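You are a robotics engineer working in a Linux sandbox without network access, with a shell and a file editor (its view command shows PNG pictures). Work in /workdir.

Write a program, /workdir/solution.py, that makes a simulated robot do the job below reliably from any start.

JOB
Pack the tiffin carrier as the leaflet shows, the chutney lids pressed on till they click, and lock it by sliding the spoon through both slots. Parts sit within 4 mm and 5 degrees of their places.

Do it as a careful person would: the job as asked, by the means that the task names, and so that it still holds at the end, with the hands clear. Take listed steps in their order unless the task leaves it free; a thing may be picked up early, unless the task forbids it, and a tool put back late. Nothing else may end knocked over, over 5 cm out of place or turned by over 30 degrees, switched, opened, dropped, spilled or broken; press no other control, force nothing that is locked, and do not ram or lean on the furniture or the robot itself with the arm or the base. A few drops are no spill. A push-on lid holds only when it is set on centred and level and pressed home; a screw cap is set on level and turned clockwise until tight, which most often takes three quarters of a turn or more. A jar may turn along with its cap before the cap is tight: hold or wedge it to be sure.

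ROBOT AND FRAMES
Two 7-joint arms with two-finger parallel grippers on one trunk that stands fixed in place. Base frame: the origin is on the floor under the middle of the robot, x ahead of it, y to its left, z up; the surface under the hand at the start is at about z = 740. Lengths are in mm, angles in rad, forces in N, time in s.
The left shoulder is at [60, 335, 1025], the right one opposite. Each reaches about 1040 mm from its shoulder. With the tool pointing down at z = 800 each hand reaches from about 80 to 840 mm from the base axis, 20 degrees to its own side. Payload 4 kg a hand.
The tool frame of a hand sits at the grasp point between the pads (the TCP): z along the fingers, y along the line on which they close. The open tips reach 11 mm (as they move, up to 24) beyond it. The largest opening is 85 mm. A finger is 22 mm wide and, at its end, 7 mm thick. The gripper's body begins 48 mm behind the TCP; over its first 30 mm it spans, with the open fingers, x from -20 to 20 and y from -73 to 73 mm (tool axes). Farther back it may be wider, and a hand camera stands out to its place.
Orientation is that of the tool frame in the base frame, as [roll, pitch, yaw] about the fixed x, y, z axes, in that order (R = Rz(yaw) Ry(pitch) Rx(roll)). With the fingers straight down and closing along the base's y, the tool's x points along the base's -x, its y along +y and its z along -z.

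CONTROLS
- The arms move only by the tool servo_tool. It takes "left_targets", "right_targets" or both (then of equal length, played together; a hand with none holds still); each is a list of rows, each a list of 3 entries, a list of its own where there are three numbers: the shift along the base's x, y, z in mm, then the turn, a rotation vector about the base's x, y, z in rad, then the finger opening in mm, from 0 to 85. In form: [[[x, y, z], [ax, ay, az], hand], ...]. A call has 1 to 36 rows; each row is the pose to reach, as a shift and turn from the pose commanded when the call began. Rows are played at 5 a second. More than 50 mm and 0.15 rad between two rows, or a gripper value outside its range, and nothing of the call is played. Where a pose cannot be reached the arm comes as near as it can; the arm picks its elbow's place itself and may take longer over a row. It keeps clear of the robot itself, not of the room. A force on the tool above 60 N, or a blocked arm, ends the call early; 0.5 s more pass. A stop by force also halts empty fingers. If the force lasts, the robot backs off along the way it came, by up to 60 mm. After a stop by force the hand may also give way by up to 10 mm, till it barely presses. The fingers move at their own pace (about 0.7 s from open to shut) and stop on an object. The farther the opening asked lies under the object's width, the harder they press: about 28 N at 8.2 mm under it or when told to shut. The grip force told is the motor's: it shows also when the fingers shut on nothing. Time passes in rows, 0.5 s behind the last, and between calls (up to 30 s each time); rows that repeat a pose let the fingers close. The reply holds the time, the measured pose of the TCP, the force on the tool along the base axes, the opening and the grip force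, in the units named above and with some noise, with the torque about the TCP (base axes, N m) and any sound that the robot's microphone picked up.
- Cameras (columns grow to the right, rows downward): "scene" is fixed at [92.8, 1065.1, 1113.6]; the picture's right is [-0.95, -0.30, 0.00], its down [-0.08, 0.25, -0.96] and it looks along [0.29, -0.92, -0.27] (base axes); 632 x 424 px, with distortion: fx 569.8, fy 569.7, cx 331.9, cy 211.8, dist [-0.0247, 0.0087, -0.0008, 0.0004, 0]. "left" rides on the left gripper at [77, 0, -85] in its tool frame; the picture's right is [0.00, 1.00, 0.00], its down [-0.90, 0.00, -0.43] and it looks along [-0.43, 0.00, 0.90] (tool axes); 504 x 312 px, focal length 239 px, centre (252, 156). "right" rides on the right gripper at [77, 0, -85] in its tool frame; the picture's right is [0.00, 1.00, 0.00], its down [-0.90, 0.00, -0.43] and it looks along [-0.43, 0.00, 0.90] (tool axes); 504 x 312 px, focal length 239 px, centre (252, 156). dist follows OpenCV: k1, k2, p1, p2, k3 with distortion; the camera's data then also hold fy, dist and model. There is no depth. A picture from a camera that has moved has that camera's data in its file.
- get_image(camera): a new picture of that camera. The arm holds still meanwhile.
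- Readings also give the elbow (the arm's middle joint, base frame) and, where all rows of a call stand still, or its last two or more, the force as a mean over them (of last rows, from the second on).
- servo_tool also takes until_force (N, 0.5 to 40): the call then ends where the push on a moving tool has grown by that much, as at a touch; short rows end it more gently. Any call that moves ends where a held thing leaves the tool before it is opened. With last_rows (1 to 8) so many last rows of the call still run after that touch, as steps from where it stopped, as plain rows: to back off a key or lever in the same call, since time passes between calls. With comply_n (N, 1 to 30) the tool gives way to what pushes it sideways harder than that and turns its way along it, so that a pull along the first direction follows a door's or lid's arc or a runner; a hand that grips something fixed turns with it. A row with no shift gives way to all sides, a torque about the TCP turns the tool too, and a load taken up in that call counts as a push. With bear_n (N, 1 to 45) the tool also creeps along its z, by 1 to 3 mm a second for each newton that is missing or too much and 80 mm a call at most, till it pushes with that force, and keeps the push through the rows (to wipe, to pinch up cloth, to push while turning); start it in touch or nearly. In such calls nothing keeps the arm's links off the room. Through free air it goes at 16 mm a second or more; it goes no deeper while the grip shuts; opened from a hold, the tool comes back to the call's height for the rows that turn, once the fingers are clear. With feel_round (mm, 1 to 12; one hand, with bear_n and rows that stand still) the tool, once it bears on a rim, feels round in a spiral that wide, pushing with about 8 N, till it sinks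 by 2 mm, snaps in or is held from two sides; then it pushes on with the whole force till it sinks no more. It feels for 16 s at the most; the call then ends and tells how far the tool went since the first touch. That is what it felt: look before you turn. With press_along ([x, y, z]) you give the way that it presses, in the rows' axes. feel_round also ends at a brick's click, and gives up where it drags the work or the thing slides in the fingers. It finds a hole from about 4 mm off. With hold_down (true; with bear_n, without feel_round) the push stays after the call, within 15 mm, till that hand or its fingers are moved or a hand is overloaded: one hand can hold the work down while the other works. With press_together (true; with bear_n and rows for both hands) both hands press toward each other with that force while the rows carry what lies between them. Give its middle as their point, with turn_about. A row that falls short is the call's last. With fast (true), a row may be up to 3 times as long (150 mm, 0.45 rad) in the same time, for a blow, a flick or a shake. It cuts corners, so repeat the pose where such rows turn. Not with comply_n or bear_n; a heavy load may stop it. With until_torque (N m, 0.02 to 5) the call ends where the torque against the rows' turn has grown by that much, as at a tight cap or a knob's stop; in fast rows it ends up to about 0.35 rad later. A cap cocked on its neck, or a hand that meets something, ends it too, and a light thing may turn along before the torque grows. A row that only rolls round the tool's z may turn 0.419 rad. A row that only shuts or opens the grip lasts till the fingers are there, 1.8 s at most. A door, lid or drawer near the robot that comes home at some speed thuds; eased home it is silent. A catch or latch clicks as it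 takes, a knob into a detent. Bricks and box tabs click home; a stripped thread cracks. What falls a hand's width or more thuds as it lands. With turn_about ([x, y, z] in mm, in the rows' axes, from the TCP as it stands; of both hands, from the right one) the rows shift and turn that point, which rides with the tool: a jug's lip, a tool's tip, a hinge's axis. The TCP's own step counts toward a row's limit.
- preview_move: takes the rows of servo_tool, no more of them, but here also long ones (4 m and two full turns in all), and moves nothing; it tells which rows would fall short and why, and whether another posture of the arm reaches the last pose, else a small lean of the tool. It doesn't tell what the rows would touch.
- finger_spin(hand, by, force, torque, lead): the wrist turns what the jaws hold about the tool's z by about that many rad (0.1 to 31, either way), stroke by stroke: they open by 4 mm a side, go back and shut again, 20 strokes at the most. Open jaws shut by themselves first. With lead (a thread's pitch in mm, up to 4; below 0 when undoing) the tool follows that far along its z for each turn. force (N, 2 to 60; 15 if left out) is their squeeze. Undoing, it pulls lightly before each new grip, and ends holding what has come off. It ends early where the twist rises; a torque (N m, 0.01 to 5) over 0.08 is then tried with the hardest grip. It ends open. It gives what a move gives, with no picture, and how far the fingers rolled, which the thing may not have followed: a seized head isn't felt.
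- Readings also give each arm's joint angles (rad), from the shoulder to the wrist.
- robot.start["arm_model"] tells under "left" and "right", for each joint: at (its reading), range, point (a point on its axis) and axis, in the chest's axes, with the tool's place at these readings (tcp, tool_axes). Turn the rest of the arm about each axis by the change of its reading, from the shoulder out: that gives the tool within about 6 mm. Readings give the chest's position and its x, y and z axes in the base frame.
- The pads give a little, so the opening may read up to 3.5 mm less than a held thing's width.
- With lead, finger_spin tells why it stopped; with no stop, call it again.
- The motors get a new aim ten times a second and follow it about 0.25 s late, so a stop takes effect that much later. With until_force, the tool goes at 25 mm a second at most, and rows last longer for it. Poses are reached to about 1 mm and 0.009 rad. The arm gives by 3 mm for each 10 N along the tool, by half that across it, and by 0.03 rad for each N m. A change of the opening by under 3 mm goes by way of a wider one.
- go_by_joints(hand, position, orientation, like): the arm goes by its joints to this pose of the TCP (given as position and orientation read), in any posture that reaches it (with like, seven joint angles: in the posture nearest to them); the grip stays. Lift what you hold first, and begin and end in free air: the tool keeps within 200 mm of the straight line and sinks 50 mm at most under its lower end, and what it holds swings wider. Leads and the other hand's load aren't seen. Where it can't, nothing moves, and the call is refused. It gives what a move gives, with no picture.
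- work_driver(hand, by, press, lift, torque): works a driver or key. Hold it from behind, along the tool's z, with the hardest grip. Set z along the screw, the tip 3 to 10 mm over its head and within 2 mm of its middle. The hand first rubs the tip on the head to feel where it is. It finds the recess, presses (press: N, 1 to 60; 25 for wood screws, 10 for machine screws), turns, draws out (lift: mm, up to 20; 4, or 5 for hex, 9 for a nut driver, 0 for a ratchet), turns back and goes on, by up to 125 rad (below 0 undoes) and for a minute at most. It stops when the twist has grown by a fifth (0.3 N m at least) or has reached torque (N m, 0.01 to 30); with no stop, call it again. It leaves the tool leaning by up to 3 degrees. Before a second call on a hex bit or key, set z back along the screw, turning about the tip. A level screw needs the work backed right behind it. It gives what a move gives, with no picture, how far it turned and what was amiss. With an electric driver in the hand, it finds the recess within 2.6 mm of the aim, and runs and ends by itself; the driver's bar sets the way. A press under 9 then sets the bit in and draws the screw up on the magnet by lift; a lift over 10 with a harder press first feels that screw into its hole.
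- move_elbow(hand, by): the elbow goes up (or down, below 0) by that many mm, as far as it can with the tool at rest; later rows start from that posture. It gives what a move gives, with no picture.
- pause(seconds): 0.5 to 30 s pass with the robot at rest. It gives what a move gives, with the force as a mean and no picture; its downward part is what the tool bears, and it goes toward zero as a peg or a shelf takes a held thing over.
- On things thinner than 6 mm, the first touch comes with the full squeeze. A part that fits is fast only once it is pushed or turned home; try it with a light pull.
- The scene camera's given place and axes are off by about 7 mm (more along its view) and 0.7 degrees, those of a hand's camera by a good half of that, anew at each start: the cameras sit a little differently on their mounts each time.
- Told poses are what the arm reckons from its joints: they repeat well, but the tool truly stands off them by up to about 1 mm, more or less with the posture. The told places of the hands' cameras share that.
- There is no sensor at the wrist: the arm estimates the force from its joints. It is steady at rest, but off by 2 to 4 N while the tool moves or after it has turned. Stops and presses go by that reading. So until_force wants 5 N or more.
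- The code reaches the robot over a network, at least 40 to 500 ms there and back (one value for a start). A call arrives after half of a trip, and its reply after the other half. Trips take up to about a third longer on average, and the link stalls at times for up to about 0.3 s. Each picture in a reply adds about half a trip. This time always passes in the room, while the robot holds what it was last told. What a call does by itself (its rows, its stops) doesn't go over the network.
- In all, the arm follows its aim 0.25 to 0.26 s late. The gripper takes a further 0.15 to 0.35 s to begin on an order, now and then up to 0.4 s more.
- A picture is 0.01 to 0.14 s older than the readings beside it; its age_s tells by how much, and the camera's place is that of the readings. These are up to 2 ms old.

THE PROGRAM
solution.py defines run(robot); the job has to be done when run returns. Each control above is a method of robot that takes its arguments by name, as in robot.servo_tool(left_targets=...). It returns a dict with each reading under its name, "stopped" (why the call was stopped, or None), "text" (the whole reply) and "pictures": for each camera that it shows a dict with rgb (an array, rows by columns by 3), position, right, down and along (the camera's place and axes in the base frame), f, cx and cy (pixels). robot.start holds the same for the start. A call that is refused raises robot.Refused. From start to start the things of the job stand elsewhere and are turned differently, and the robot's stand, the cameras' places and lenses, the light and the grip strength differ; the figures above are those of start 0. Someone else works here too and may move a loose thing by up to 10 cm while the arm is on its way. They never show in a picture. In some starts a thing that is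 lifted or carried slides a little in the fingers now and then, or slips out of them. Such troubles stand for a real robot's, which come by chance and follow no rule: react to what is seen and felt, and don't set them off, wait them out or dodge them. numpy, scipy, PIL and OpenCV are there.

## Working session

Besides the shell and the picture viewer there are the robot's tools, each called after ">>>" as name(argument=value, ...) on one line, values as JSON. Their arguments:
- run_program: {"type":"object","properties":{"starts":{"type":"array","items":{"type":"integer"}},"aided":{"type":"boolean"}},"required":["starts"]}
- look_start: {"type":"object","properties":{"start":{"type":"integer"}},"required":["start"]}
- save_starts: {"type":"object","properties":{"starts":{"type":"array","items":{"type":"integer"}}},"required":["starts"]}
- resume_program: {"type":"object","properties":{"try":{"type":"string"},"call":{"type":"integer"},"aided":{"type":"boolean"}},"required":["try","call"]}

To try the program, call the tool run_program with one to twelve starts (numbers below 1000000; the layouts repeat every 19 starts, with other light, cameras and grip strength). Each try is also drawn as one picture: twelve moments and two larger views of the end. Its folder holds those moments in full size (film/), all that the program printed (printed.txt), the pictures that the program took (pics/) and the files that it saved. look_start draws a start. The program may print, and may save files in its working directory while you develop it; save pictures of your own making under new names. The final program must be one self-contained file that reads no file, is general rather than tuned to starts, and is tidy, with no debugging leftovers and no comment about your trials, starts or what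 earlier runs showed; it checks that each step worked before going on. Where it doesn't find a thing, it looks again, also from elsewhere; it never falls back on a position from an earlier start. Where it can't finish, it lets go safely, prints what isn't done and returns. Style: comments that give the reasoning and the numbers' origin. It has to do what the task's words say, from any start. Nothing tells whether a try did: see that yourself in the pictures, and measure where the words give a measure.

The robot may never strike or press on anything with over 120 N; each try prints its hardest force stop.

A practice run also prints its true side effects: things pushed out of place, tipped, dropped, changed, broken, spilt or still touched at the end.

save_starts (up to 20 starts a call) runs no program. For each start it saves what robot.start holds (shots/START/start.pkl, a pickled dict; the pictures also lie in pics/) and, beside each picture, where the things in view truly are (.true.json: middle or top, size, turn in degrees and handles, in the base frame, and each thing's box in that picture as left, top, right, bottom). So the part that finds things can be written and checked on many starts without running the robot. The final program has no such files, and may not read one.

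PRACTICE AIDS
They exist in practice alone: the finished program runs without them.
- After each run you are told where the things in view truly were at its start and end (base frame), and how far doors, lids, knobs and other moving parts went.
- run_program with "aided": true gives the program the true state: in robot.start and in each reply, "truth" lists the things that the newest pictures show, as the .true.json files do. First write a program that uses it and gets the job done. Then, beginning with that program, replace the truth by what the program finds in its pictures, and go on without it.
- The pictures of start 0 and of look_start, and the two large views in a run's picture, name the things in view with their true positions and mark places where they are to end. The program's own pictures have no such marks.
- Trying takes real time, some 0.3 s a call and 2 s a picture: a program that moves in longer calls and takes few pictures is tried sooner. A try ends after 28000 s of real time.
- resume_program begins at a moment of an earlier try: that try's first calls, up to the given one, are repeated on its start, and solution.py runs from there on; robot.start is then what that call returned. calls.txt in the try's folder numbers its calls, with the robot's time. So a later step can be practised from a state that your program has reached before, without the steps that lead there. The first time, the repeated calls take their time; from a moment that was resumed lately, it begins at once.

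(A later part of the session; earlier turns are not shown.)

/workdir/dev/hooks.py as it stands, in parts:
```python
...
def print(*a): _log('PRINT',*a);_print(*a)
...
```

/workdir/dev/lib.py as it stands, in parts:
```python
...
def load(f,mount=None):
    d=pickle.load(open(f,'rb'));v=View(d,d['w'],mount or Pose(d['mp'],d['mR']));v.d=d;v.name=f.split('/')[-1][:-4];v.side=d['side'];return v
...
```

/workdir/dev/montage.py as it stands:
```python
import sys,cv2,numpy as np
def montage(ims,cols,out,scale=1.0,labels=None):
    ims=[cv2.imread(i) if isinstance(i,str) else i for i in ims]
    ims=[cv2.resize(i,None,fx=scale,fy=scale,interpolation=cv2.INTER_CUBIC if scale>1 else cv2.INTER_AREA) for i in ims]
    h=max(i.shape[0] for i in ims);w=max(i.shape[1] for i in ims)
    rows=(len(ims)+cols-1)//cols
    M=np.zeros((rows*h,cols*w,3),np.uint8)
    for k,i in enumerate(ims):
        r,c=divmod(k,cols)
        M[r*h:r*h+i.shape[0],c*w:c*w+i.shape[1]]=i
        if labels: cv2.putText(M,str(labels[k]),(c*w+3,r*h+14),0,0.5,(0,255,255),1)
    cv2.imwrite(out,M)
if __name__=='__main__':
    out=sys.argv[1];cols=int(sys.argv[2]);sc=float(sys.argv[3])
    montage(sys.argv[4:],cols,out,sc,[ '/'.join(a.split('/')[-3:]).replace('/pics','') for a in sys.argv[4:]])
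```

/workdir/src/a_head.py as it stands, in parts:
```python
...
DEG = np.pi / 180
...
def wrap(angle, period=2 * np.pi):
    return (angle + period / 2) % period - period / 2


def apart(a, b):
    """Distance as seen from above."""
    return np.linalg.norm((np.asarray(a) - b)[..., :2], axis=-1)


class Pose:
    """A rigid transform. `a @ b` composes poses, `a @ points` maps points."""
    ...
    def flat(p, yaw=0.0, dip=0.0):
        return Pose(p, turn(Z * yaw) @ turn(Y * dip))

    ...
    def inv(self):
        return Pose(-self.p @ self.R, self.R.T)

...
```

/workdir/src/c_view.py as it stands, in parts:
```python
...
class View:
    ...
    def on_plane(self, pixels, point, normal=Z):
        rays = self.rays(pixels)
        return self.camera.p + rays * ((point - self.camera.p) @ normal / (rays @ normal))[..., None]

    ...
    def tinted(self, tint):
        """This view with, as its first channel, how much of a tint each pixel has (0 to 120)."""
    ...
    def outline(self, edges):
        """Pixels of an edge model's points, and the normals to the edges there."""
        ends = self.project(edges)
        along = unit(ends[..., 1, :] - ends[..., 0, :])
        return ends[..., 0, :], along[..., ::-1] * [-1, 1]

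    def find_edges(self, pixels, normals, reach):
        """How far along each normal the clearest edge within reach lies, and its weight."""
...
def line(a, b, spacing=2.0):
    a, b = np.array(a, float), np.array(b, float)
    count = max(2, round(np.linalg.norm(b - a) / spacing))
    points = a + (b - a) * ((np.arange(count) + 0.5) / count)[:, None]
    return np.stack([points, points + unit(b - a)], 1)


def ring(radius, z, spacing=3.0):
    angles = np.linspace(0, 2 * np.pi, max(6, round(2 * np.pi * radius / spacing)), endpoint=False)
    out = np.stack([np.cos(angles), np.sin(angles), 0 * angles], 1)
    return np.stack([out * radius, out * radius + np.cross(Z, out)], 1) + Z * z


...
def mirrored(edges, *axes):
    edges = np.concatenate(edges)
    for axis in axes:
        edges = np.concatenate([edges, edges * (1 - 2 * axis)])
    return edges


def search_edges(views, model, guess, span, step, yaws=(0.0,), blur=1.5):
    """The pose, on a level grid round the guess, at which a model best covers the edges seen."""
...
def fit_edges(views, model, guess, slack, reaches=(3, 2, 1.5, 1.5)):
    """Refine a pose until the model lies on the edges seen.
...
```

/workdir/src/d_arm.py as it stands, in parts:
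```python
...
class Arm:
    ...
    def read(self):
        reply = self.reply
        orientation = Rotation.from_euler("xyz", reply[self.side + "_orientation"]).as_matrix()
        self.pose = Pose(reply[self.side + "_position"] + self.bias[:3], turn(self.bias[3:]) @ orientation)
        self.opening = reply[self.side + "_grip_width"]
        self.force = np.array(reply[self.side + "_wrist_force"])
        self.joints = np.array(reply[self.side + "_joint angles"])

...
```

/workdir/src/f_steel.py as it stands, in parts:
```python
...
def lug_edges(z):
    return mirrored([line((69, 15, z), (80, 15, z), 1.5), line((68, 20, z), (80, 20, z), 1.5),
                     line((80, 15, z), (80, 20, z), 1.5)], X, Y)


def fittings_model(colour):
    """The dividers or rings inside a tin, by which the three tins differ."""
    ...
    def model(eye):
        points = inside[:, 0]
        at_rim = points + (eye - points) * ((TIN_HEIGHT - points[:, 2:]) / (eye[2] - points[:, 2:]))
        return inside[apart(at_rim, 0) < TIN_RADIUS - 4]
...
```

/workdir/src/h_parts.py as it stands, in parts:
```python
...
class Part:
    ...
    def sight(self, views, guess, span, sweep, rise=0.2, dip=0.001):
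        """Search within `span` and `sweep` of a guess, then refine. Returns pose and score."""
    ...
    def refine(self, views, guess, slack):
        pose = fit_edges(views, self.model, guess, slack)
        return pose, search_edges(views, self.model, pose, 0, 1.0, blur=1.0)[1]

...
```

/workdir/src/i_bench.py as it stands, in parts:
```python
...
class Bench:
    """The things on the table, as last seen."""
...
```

```bash
cd /workdir && grep -E "sight red tin|_take|check_load" runs/011_start16/log.txt | head -12 | cut -c1-170; sed -n '/c65 PRINT/,/c74/p' runs/011_start16/log.txt | cut -c1-150; sed -n 62,70p runs/011_start16/calls.txt; echo; grep -E "sight red tin" runs/010_start6/log.txt | head -24 | cut -c1-170; grep -h SOUND runs/*/log.txt | cut -d' ' -f3- | sort | uniq -c;  grep -E "held" runs/0{08,09,10}*/log.txt | grep -E "err \[.* [12][0-9]\.[0-9 ]\]" | cut -c1-170
```

```text
148s c54   sight red tin 0.54 [474.6 268.1 743.9] yaw -90.0 tilt 0.0 moved [ 0.2 -0.5 -0.1] [0.  0.  0.1] err [ 0.6 -1.9 -0.1] yaw 0.0 ttilt 0 dip 0.0
156s c59 look v015_l_take__look [540.8 267.7 846.1] [-90   0   0] w 20.8 q3 0.1
156s c59   sight red tin 0.53 [475.4 268.1 743.7] yaw -90.1 tilt 0.0 moved [ 0.7 -0.  -0.2] [ 0.   0.  -0.1] err [ 1.4 -1.9 -0.3] yaw -0.1 ttilt 0 dip 0.0
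165s c64 look v016_l_check_load__look [541.2 268.  845.9] [-90   0   0] w 3.9 q3 0.1
250s c98   sight red tin 0.58 [526.8 270.4 744.1] yaw -89.1 tilt 0.0 moved [-0.8  1.5  0.1] [0. 0. 0.] err [-0.2 -0.6 -5.9] yaw -0.1 ttilt 6 dip 0.0
266s c104 look v024_l_take__look [461.2 269.6 846.2] [91  0  0] w 21.6 q3 -0.1
266s c104   sight red tin 0.35 [528.7 269.4 744.2] yaw -88.9 tilt 0.0 moved [ 1.9 -1.   0.1] [0.  0.  0.1] err [ 1.7 -1.6 -5.8] yaw 0.1 ttilt 6 dip 0.0
352s c142   sight red tin 0.59 [522.7 272.8 744.1] yaw -89.4 tilt 0.0 moved [-0.7  2.6  0.1] [ 0.  -0.   0.3] err [-0.3  0.8 -5.9] yaw -0.4 ttilt 5 dip -0.0
366s c148 look v032_l_take__look [456.5 272.  846.2] [-90   0   0] w 21.3 q3 0.0
366s c148   sight red tin 0.35 [524.8 269.  744.2] yaw -89.9 tilt 0.0 moved [ 2.1 -3.8  0.1] [ 0.  -0.  -0.5] err [ 1.8 -3.  -5.8] yaw -0.9 ttilt 5 dip -0.0
375s c153 look v033_l_check_load__look [458.5 269.2 846.4] [-90   0   0] w 3.9 q3 0.1
382s c157 look v034_l_check_load__look [ 374.8   24.  1038. ] [-102    0    0] w 3.9 q3 -0.2
168s c65 PRINT the red tin slipped out of the fingers
172s c67   grip 4.0 -> 3.9 0.1 F [ 1.  -0.2 -1. ]
184s c74 look v017_l_overview__look [ 442.6  130.2 1070.3] [180 -25   0] w 85.3 q3 -0.3
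62 163.5 s servo_tool
63 164.9 s pause
64 165.2 s get_image
65 168.4 s servo_tool
66 169.7 s pause
67 171.5 s servo_tool
68 173.9 s servo_tool
69 175.4 s servo_tool
70 178.4 s servo_tool

145s c58   sight red tin 0.58 [599.9 366.5 743.8] yaw -90.9 tilt 0.0 moved [ 0.4  0.8 -0.2] [0.  0.  0.1] err [ 1.9  1.5 -0.2] yaw 0.1 ttilt 0
154s c63   sight red tin 0.54 [599.8 366.3 743.5] yaw -91.0 tilt 0.0 moved [-0.1 -0.2 -0.2] [ 0.   0.  -0.1] err [ 1.8  1.3 -0.5] yaw -0.0 ttilt 0
163s c68   sight red tin 0.29 [601.3 367.3 790.4] yaw -89.9 tilt 0.7 moved [ 1.5  1.  -2.8] [0.5 0.2 1.3] err [ 2.9  2.3 -0.6] yaw 0.1 ttilt 1
171s c72   sight red tin 0.29 [560.  177.1 970.5] yaw -95.4 tilt 0.6 moved [0.4 0.3 0.4] [0.4 0.2 0. ] err [2.8 2.  0.5] yaw -0.4 ttilt 0
276s c122   sight red tin 0.57 [598.5 365.5 743.8] yaw -90.9 tilt 0.0 moved [ 0.4  0.9 -0.2] [ 0.  0. -0.] err [ 2.5  1.5 -0.2] yaw 0.1 ttilt 0
289s c128   sight red tin 0.56 [598.3 365.6 743.3] yaw -90.7 tilt 0.0 moved [-0.2  0.1 -0.4] [ 0.  -0.   0.1] err [ 2.3  1.6 -0.7] yaw 0.3 ttilt 0
298s c133   sight red tin 0.35 [598.8 365.4 791.6] yaw -90.2 tilt 0.9 moved [-0.2 -0.4 -1.6] [-0.5 -0.9  0.6] err [ 2.   1.7 -1.4] yaw -0.2 ttilt 1
306s c137   sight red tin 0.34 [558.4 173.9 968.9] yaw -94.7 tilt 0.9 moved [ 0.1  0.2 -0.3] [ 0.8 -0.1  0.3] err [ 1.9  2.  -2.1] yaw 0.3 ttilt 1
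418s c188   sight red tin 0.56 [599.2 363.4 743.8] yaw -91.8 tilt 0.0 moved [ 0.5  1.  -0.2] [-0.   0.   0.1] err [ 2.2  1.4 -0.2] yaw 0.2 ttilt 0
431s c194   sight red tin 0.57 [599.3 363.4 743.3] yaw -91.7 tilt 0.0 moved [ 0.  -0.  -0.4] [ 0.  -0.   0.1] err [ 2.3  1.4 -0.7] yaw 0.3 ttilt 0
440s c199   sight red tin 0.34 [599.2 363.1 790.5] yaw -91.8 tilt 0.9 moved [-0.1 -0.1 -2. ] [-0.3 -0.8  0. ] err [ 1.3  1.5 -2.5] yaw 0.2 ttilt 0
448s c203   sight red tin 0.33 [557.  174.5 970. ] yaw -95.1 tilt 1.2 moved [ 0.   0.6 -0.3] [ 1.   0.5 -0.1] err [ 1.6  2.1 -2. ] yaw -0.1 ttilt 1
564s c257   sight red tin 0.52 [599.3 361.8 743.8] yaw -93.3 tilt 0.0 moved [ 0.6  0.9 -0.2] [ 0.  0. -0.] err [ 2.3  1.8 -0.2] yaw -0.3 ttilt 0
572s c262   sight red tin 0.54 [599.  361.6 743.6] yaw -93.2 tilt 0.0 moved [-0.3 -0.2 -0.2] [0.  0.  0.1] err [ 2.   1.6 -0.4] yaw -0.2 ttilt 0
582s c267   sight red tin 0.32 [599.1 360.9 790.2] yaw -92.9 tilt 0.2 moved [-0.1 -1.  -2.8] [ 0.1 -0.4  0.4] err [ 1.   0.9 -2.8] yaw 0.1 ttilt 1
678s c310   sight red tin 0.55 [654.3 356.2 744.1] yaw -92.6 tilt 0.0 moved [-2.  -0.3  0.1] [ 0.  -0.   0.2] err [ 0.3  1.2 -5.9] yaw 0.4 ttilt 6
690s c316   sight red tin 0.31 [653.8 356.4 744.1] yaw -92.2 tilt 0.0 moved [-0.5  0.2 -0. ] [0.  0.  0.5] err [-0.2  1.4 -5.9] yaw 0.8 ttilt 6
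700s c321   sight red tin 0.26 [651.3 354.7 792.9] yaw -92.8 tilt 1.5 moved [-2.2 -1.7 -0.2] [-1.  -0.2 -0.5] err [-0.  -0.2  0.9] yaw -0.8 ttilt 1
708s c325   sight red tin 0.27 [558.1 173.1 969.4] yaw -94.2 tilt 0.3 moved [ 0.7  0.8 -1. ] [-0.   0.4  0.4] err [ 1.1 -0.   0.4] yaw -0.2 ttilt 0
737s c337   sight red tin 0.47 [558.  172.3 745.8] yaw -94.7 tilt 0.0 moved [ 0.8  0.  -0.2] [-0.   0.  -0.2] err [ 2.   0.3 -0.2] yaw 0.3 ttilt 0
771s c354   sight red tin 0.19 [558.4 171.9 745.9] yaw -94.7 tilt 0.0 moved [ 0.4 -0.5 -0.1] [ 0.  -0.   0.1] err [ 2.4 -0.1 -0.1] yaw 0.3 ttilt 0
778s c358   sight red tin 0.21 [557.8 173.7 745.8] yaw -94.6 tilt 0.0 moved [-0.6  1.9 -0.2] [ 0. -0.  0.] err [ 1.8  1.7 -0.2] yaw 0.4 ttilt 0
789s c364   sight red tin 0.29 [557.6 172.4 745.9] yaw -94.7 tilt 0.0 moved [-0.2 -1.4 -0.1] [ 0.   0.  -0.1] err [ 1.6  0.4 -0.1] yaw 0.3 ttilt 0
799s c370   sight red tin 0.47 [557.8 172.5 745.8] yaw -94.8 tilt 0.0 moved [ 0.2  0.2 -0.2] [-0.   0.  -0.1] err [ 1.8  0.5 -0.2] yaw 0.2 ttilt 0
      6 SOUND heard snap
```

```bash
cd /workdir
for s in 1 8 5 0 16 10; do grep -A8 "PLAN spoon" runs/011_start$s/log.txt | grep -E "grip 1.0|feel_to"; grep -A8 "PLAN egg" runs/011_start$s/log.txt | grep -E "grip [34]" ; done | cut -c1-100
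cat > dev/t23.py <<'E'
exec(open('/workdir/dev/lib.py').read())
rest = mirrored([line((7, 4, 0), (14, 4, 0),1), line((14, 0, 0), (14, 4, 0),1)], X, Y)
rest=Pose.flat((0,0,0),np.pi/2)@rest
tot={}
for s in (1,8,5,0,16,10):
    F=sorted(glob.glob(f'runs/011_start{s}/v*.pkl'))
    k=[k for k,f in enumerate(F) if '_take' in f and 'watch' in ''.join(F[k:k+5])][0]
    V=[load(F[k-1]),load(F[k])]
    if V[0].side!=V[1].side: continue
    t=[t for t in V[1].d['truth'] if 'spoon' in t['name']][0];P=Pose.flat(t['centre'],t['yaw']*DEG)
    R=np.concatenate([rest+[-83,0,0],rest+[45,0,0]])
    bowl=ring(20, 0,1.5) * [23 / 20, 16 / 20, 1] + 89.5 * X;bowl=bowl[bowl[:,0,0]>70]
    for nm,m in (('rest',lambda e:R),('spoon',spoon_model),('bowl',lambda e:bowl)):
        r=[search_edges(V,m,P+dz*Z,3,.5,blur=.7) for dz in np.arange(-5,8)]
        sc=np.array([x[1] for x in r]);print(s,nm,(sc*100).round().astype(int),P.inv@r[sc.argmax()][0].p)
E
python dev/t23.py
```

```text
544s c315   feel_to left 0.4 [ 0.2  0.2 -0.3] z 777.3 F [ 0.4 -0.3  2.2]
546s c316   grip 1.0 -> 10.8 39.7 F [ 0.9 -0.7  0.2]
280s c147   grip 44.6 -> 52.4 39.0 F [1.1 0.9 0.6]
374s c203   grip 44.6 -> 52.4 37.3 F [0.  1.  1.3]
768s c414   feel_to left 0.8 [-0.2  0.2  0.7] z 776.8 F [-0.7  0.3  2.1]
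769s c415   grip 1.0 -> 10.8 34.0 F [-0.7 -0.6  2.6]
451s c228   grip 44.6 -> 49.6 17.6 F [ 0.1 -0.1 -0.6]
581s c300   grip 44.6 -> 52.0 36.1 F [-1.   0.5  2.5]
600s c342   feel_to left 0.6 [-0.5 -0.3  0.1] z 776.5 F [0.6 0.6 2.4]
601s c343   grip 1.0 -> 10.8 41.6 F [0.7 1.5 1.4]
292s c150   grip 44.6 -> 52.9 29.6 F [ 0.6  0.3 -0.4]
362s c189   grip 45.7 -> 53.6 40.2 F [-3.8  0.2  0.3]
412s c217   grip 44.6 -> 51.8 32.3 F [0.8 0.6 0.4]
385s c222   feel_to left 1.0 [-0.1  0.8  0.6] z 779.7 F [-2.6 -1.2  2. ]
386s c223   grip 1.0 -> 10.8 27.7 F [ 0.1 -0.3  4. ]
674s c313   feel_to left 0.5 [-0.3  0.3  0.2] z 778.8 F [-1.2  0.7  0.1]
676s c314   grip 1.0 -> 10.9 42.7 F [ 0.  -0.1  0.2]
825s c391   feel_to left 0.5 [-0.5  0.1  0.1] z 778.7 F [-0.4 -0.1 -0.6]
826s c392   grip 1.0 -> 11.2 42.6 F [-0.7  0.5 -0.8]
420s c218   feel_to left 0.3 [-0.1  0.1 -0.3] z 776.0 F [-1.4  0.2  0. ]
422s c219   grip 1.0 -> 10.8 38.9 F [-0.6 -1.   1. ]
```

```bash
cd /workdir && python - <<'E'
s=open('dev/t23.py').read()
s=s.replace("    if V[0].side!=V[1].side: continue\n","    V=[load(f,Pose(V[1].d['mp'],V[1].d['mR'])) for f in F[:14] if 'overview' in f and '_'+V[1].side[0]+'_' in f][:2]+[V[1]];V=V[1:]+V[:1]\n")
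open('dev/t23.py','w').write(s)
E
python dev/t23.py
```

```text
1 rest [17 16 16 17 18 20 21 21 21 21 18 16 13] [ 0. -1.  3.]
1 spoon [53 54 55 56 57 59 60 61 61 62 61 61 59] [-1.  -0.5  4. ]
1 bowl [47 49 51 53 54 55 57 57 58 58 57 56 55] [-1.  -0.5  4. ]
8 rest [ 2  3  4  4  5  7  8  9  8  7  7  9 10] [-3.   1.5  7. ]
8 spoon [29 32 35 38 41 43 45 47 48 49 50 51 51] [-0.5  2.   7. ]
8 bowl [31 35 40 44 48 50 53 55 56 56 56 56 55] [0.5 2.5 5. ]
5 rest [11  9 10 12 15 17 19 21 23 22 21 16 11] [ 0. -1.  3.]
5 spoon [39 40 41 43 45 47 49 50 52 52 53 53 52] [-1.  -0.5  5. ]
5 bowl [31 32 34 35 36 37 37 39 41 42 43 44 44] [-1.5  0.   7. ]
0 rest [16 17 19 20 21 23 23 23 22 21 18 16 15] [ 1.  -0.5  1. ]
0 spoon [40 41 41 41 42 43 43 43 43 43 43 43 42] [ 0.5 -0.5  4. ]
0 bowl [38 40 43 45 46 47 48 49 49 49 48 48 47] [1. 0. 3.]
16 rest [20 19 19 19 21 21 22 23 23 22 22 20 17] [ 0.5 -0.5  3. ]
16 spoon [41 42 42 42 43 43 44 44 44 44 45 44 44] [ 0.  -0.5  5. ]
16 bowl [37 39 41 44 45 46 47 48 48 49 48 48 47] [0.5 0.  4. ]
10 rest [ 9 10 12 14 15 17 18 19 17 15 11  6  0] [ 1. -1.  2.]
10 spoon [54 56 57 58 60 60 61 61 62 61 60 58 57] [ 0.5 -1.   3. ]
10 bowl [37 38 40 40 41 43 45 45 46 46 46 45 45] [ 0.5 -0.5  3. ]
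```

```bash
cd /workdir && cp -r src tmp/src_011 && cat > dev/t24.py <<'E'
exec(open('/workdir/dev/lib.py').read())
import re
B=Bench();N={p.name:p for p in B.loose}
_NM={'red tin':'red-b','yellow tin':'yellow-b','green tin':'green-b','tiffin lid':'tiffin lid','egg':'egg'}
for log in sorted(glob.glob('runs/01[01]_*/log.txt')):
    L=open(log).read().split('\n');d=os.path.dirname(log)
    for i,l in enumerate(L):
        m=re.search(r'PLAN (red tin|yellow tin|green tin|tiffin lid)',l)
        if not m: continue
        part=N[m.group(1)];j=max(k for k in range(i) if ' look v' in L[k]);v=load(d+'/'+L[j].split()[3]+'.pkl')
        t=[t for t in v.d['truth'] if _NM[part.name] in t['name']][0]
        g=Pose.flat([*t['centre'][:2],744],t['yaw']*DEG)
        p,s=part.sight([v],g,6,.1)
        q=p
        for _ in range(2): q,s2=part.refine([v],q,[3,3,8,.15,.15,.03])
        if t['tilt'] or q.tilt>1.5*DEG: print(d,part.name,t['tilt'],t['centre'][2],f'{s:.2f} {s2:.2f} tilt {q.tilt/DEG:.1f}',q@(Z*t['size'][2]/2)-t['centre'])
E
python dev/t24.py; cat > dev/t25.py <<'E'
exec(open('/workdir/dev/lib.py').read())
import re
B=Bench();egg=B.eggs[0]
for log in sorted(glob.glob('runs/01[1-9]_*/log.txt')):
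    L=open(log).read().split('\n');d=os.path.dirname(log)
    for i,l in enumerate(L):
        if 'INSPECTED egg' not in l: continue
        V=[load(d+'/'+L[k].split()[3]+'.pkl') for k in [k for k in range(i) if ' look v' in L[k]][-2:]]
        c=V[0].on_plane(V[0].centre,765*Z);t=min([t for t in V[0].d['truth'] if 'egg' in t['name']],key=lambda t:apart(c,t['centre']))
        out=[]
        for flip in (0,np.pi):
            for dip in (2,20):
                g=Pose.flat([*t['centre'][:2],765],t['yaw']*DEG+flip,dip*DEG)
                p,s=egg.sight(V[:1],g,4,.1);q=search_edges([V[1].tinted(egg.tint)],egg.model,p,6,2)[0];q,s2=egg.refine([V[1].tinted(egg.tint)],q,[3,3,3,1e-3,1e-3,1e-3])
                def res(v,P):
                    v=v.tinted(egg.tint);P=fit_edges([v],egg.model,P,[3,3,8,1e-3,1e-3,1e-3]);px,n=v.outline(P@egg.model(P.inv@v.camera.p));g,w=v.find_edges(px,n,2);return (np.minimum(abs(g),1.5)*w).sum()/w.sum()
                out.append(f'{s:.3f}+{s2:.3f} r{res(V[0],p):.2f}+{res(V[1],q):.2f} y{wrap(p.yaw-g.yaw)/DEG:.1f}')
        print(d[5:],t['tilt'],' | '.join(out))
E
python dev/t25.py
```

```text
runs/010_start1 green tin 0 772.0 0.58 0.59 tilt 1.5 [ 0.55 -1.46 -2.19]
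runs/010_start2 yellow tin 0 772.0 0.61 0.62 tilt 1.7 [ 2.33 -0.44 -2.49]
runs/010_start2 green tin 0 772.0 0.54 0.54 tilt 2.5 [ 0.93 -1.35 -2.06]
runs/010_start24 yellow tin 0 772.0 0.62 0.64 tilt 2.2 [ 0.11 -1.95 -2.17]
runs/010_start27 red tin 0 772.0 0.60 0.61 tilt 2.2 [ 1.36 -1.29 -1.93]
runs/010_start27 yellow tin 0 772.0 0.66 0.67 tilt 2.2 [ 1.79 -0.82 -2.47]
runs/010_start29 red tin 0 772.0 0.56 0.57 tilt 2.0 [ 2.17 -0.47 -0.53]
runs/010_start29 yellow tin 0 772.0 0.56 0.58 tilt 4.4 [ 0.18  0.44 -0.92]
runs/010_start29 green tin 0 772.0 0.57 0.58 tilt 3.1 [ 0.5  -0.79 -3.09]
runs/010_start3 red tin 0 772.0 0.58 0.59 tilt 2.0 [-0.5   1.19 -2.43]
runs/010_start4 yellow tin 0 772.0 0.64 0.65 tilt 1.6 [ 1.41 -0.95 -2.05]
runs/010_start4 yellow tin 0 772.0 0.66 0.67 tilt 1.7 [ 1.58 -0.76 -2.13]
runs/010_start6 red tin 6 778.0 0.55 0.59 tilt 6.1 [ 1.87  1.53 -2.36]
runs/011_start0 yellow tin 0 772.0 0.63 0.64 tilt 1.6 [ 1.56 -0.31 -2.05]
runs/011_start0 green tin 0 772.0 0.59 0.60 tilt 1.5 [ 0.88 -0.09 -2.11]
runs/011_start10 red tin 0 772.0 0.61 0.62 tilt 1.7 [-0.09 -0.52 -2.2 ]
runs/011_start10 yellow tin 0 772.0 0.64 0.65 tilt 1.5 [ 0.51 -0.57 -2.2 ]
runs/011_start10 green tin 0 772.0 0.59 0.60 tilt 1.9 [-0.11  0.03 -2.23]
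runs/011_start16 red tin 6 778.0 0.58 0.61 tilt 5.9 [ 0.85 -0.18 -1.74]
runs/011_start16 red tin 5 778.0 0.59 0.63 tilt 6.1 [ 0.89 -0.19 -1.76]
runs/011_start8 yellow tin 0 772.0 0.52 0.53 tilt 1.8 [-0.31  1.65 -2.43]
runs/011_start8 yellow tin 0 772.0 0.54 0.55 tilt 3.5 [3.19 0.33 1.94]
runs/011_start8 green tin 0 772.0 0.44 0.44 tilt 1.5 [ 2.42  0.91 -1.15]
011_start1 2 0.780+0.750 r0.16+0.26 y-0.4 | 0.778+0.618 r0.27+0.71 y-0.5 | 0.725+0.683 r0.57+0.73 y3.1 | 0.729+0.650 r0.66+0.54 y-1.8
011_start1 20 0.509+0.750 r0.50+0.63 y-1.2 | 0.508+0.812 r0.39+0.31 y-3.7 | 0.486+0.726 r0.48+0.46 y2.1 | 0.479+0.640 r0.59+0.79 y2.6
011_start5 20 0.776+0.631 r0.20+0.65 y3.4 | 0.801+0.739 r0.19+0.19 y2.8 | 0.739+0.578 r0.62+0.54 y2.4 | 0.766+0.468 r0.55+0.89 y2.1
011_start5 20 0.796+0.667 r0.51+0.53 y-1.6 | 0.821+0.751 r0.28+0.14 y-2.3 | 0.736+0.649 r0.55+0.56 y-0.8 | 0.776+0.571 r0.63+0.71 y-2.1
011_start5 2 0.760+0.646 r0.19+0.26 y-0.7 | 0.762+0.537 r0.21+0.56 y-1.5 | 0.708+0.592 r0.60+0.65 y-1.1 | 0.716+0.565 r0.63+0.56 y-1.3
011_start8 20 0.804+0.684 r0.27+0.57 y1.5 | 0.815+0.773 r0.35+0.33 y1.1 | 0.789+0.666 r0.37+0.62 y3.1 | 0.806+0.494 r0.38+0.74 y1.7
011_start8 1 0.712+0.671 r0.37+0.38 y2.3 | 0.710+0.552 r0.30+0.78 y1.2 | 0.700+0.608 r0.48+0.69 y-5.4 | 0.662+0.475 r0.45+0.49 y-10.2
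```

```bash
cd /workdir && cat > dev/t26.py <<'E'
exec(open('/workdir/dev/lib.py').read())
import re
B=Bench();N={p.name:p for p in B.loose}
_NM={'red tin':'red-b','yellow tin':'yellow-b','green tin':'green-b'}
S=[]
for log in sorted(glob.glob('runs/01[01]_*/log.txt')):
    L=open(log).read().split('\n');d=os.path.dirname(log)
    for i,l in enumerate(L):
        m=re.search(r'PLAN (red tin|yellow tin|green tin)',l)
        if not m: continue
        part=N[m.group(1)]
        for kind,j in enumerate((max(k for k in range(i) if ' look v' in L[k]),min([k for k in range(i,len(L)) if ' look v' in L[k]],default=None))):
            if j is None: continue
            v=load(d+'/'+L[j].split()[3]+'.pkl')
            t=[t for t in v.d['truth'] if _NM[part.name] in t['name']]
            if not t or t[0]['tilt']: continue
            t=t[0];g=Pose.flat([*t['centre'][:2],744],t['yaw']*DEG)
            S.append((kind,m.group(1).split()[0],v,g))
print(len(S))
def model(c,zr,r0,r1,zl,zd):
    f=fittings_model(c);out=[ring(r0,zr,5),ring(r1,zr,5),lug_edges(zl)]
    return lambda eye: np.concatenate(out+[f(eye)+zd*Z])
def ev(*a):
    r={}
    for kind,c,v,g in S:
        m=model(c,*a);p=search_edges([v],m,g,3,1.5)[0];p=fit_edges([v],m,p,[4,4,.01,1e-4,1e-4,.03])
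        r.setdefault((kind,c),[]).append(search_edges([v],m,p,0,1,blur=.6)[1])
    print(a,{k:round(float(np.mean(x)),3) for k,x in sorted(r.items())}.values())
for a in [(56,68,66.3,51,0),(55,68,66.3,51,0),(54,68,66.3,51,0),(53,68,66.3,51,0),(55,67.5,66,51,0),(56,67.5,65.8,51,0),(54,68,65.5,51,0),(54,68.5,66.3,51,0),(54,68,66.3,49,0),(54,68,66.3,53,0),(54,68,66.3,51,-2),(54,68,66.3,51,-4),(54,68,66.3,51,2)]: ev(*a)
E
python dev/t26.py
```

```text
88
(56, 68, 66.3, 51, 0) dict_values([0.594, 0.601, 0.648, 0.492, 0.562, 0.506])
(55, 68, 66.3, 51, 0) dict_values([0.596, 0.601, 0.651, 0.505, 0.563, 0.517])
(54, 68, 66.3, 51, 0) dict_values([0.597, 0.602, 0.653, 0.51, 0.556, 0.519])
(53, 68, 66.3, 51, 0) dict_values([0.597, 0.6, 0.655, 0.496, 0.538, 0.505])
(55, 67.5, 66, 51, 0) dict_values([0.596, 0.6, 0.653, 0.515, 0.566, 0.531])
(56, 67.5, 65.8, 51, 0) dict_values([0.597, 0.602, 0.654, 0.51, 0.571, 0.514])
(54, 68, 65.5, 51, 0) dict_values([0.6, 0.601, 0.661, 0.486, 0.531, 0.488])
(54, 68.5, 66.3, 51, 0) dict_values([0.595, 0.598, 0.651, 0.5, 0.549, 0.499])
(54, 68, 66.3, 49, 0) dict_values([0.598, 0.604, 0.655, 0.515, 0.554, 0.518])
(54, 68, 66.3, 53, 0) dict_values([0.592, 0.596, 0.647, 0.492, 0.542, 0.507])
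(54, 68, 66.3, 51, -2) dict_values([0.597, 0.602, 0.656, 0.51, 0.577, 0.546])
(54, 68, 66.3, 51, -4) dict_values([0.596, 0.602, 0.657, 0.497, 0.571, 0.535])
(54, 68, 66.3, 51, 2) dict_values([0.595, 0.601, 0.651, 0.493, 0.507, 0.476])
```

```bash
cd /workdir && python - <<'E'
s=open('dev/t26.py').read()
i=s.index('for a in [(56')
s=s[:i]+"for a in [(55,67.5,66,49,-2.5),(55,67.7,66.2,49,-2.5),(55.5,67.5,66,49,-2.5),(56,67.3,65.8,49,-2.5),(55,67.5,66,48,-2.5),(55,67.5,66,50,-2.5),(55,67.5,66,49,-1.5),(55,67.5,66,49,-3.5),(55,67.5,66,49,-1),(54.5,67.7,66.2,49,-3)]: ev(*a)\n"
open('dev/t26.py','w').write(s)
E
python dev/t26.py; grep -h "REL red" runs/010_start0/log.txt | tail -1; grep -h -B3 "grip 3[0-9]" runs/010_start0/log.txt | grep feel_to | head -5
```

```text
88
(55, 67.5, 66, 49, -2.5) dict_values([0.597, 0.602, 0.657, 0.51, 0.581, 0.546])
(55, 67.7, 66.2, 49, -2.5) dict_values([0.597, 0.603, 0.655, 0.511, 0.585, 0.544])
(55.5, 67.5, 66, 49, -2.5) dict_values([0.597, 0.603, 0.656, 0.506, 0.586, 0.541])
(56, 67.3, 65.8, 49, -2.5) dict_values([0.597, 0.603, 0.656, 0.5, 0.583, 0.536])
(55, 67.5, 66, 48, -2.5) dict_values([0.597, 0.602, 0.655, 0.509, 0.581, 0.543])
(55, 67.5, 66, 50, -2.5) dict_values([0.597, 0.601, 0.656, 0.508, 0.578, 0.546])
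(55, 67.5, 66, 49, -1.5) dict_values([0.597, 0.602, 0.656, 0.519, 0.58, 0.541])
(55, 67.5, 66, 49, -3.5) dict_values([0.597, 0.602, 0.657, 0.5, 0.576, 0.539])
(55, 67.5, 66, 49, -1) dict_values([0.597, 0.602, 0.655, 0.521, 0.577, 0.536])
(54.5, 67.7, 66.2, 49, -3) dict_values([0.597, 0.603, 0.656, 0.509, 0.581, 0.548])
1024s c560 REL red tin [385.0, 121.0, 774.0] -170.0 0 (2.0,5.4 12d z764 t0) (0.7,-0.1 0d z764 t0) (0.3,0.2 -1d z764 t0) (0.7,-0.1 -3d z764 t0) (-0.9,2.7 -5d z764 t0) (3.2,-1.1 6d z764 t0)
213s c109   feel_to left 0.2 [0.2 0.1 0.1] z 796.7 F [-0.8  1.  -1.1]
283s c147   feel_to left 0.6 [ 0.4 -0.3  0.3] z 796.9 F [ 0.2  0.8 -0.4]
338s c181   feel_to left 0.7 [-0.2  0.1  0.7] z 797.1 F [ 1.8 -1.  -0.2]
395s c216   feel_to left 0.7 [-0.1  0.5  0.4] z 796.9 F [-1.2  0.6 -0.2]
464s c253   feel_to left 1.0 [-0.4  0.2  0.9] z 796.3 F [ 0.  -0.4  0.2]
```

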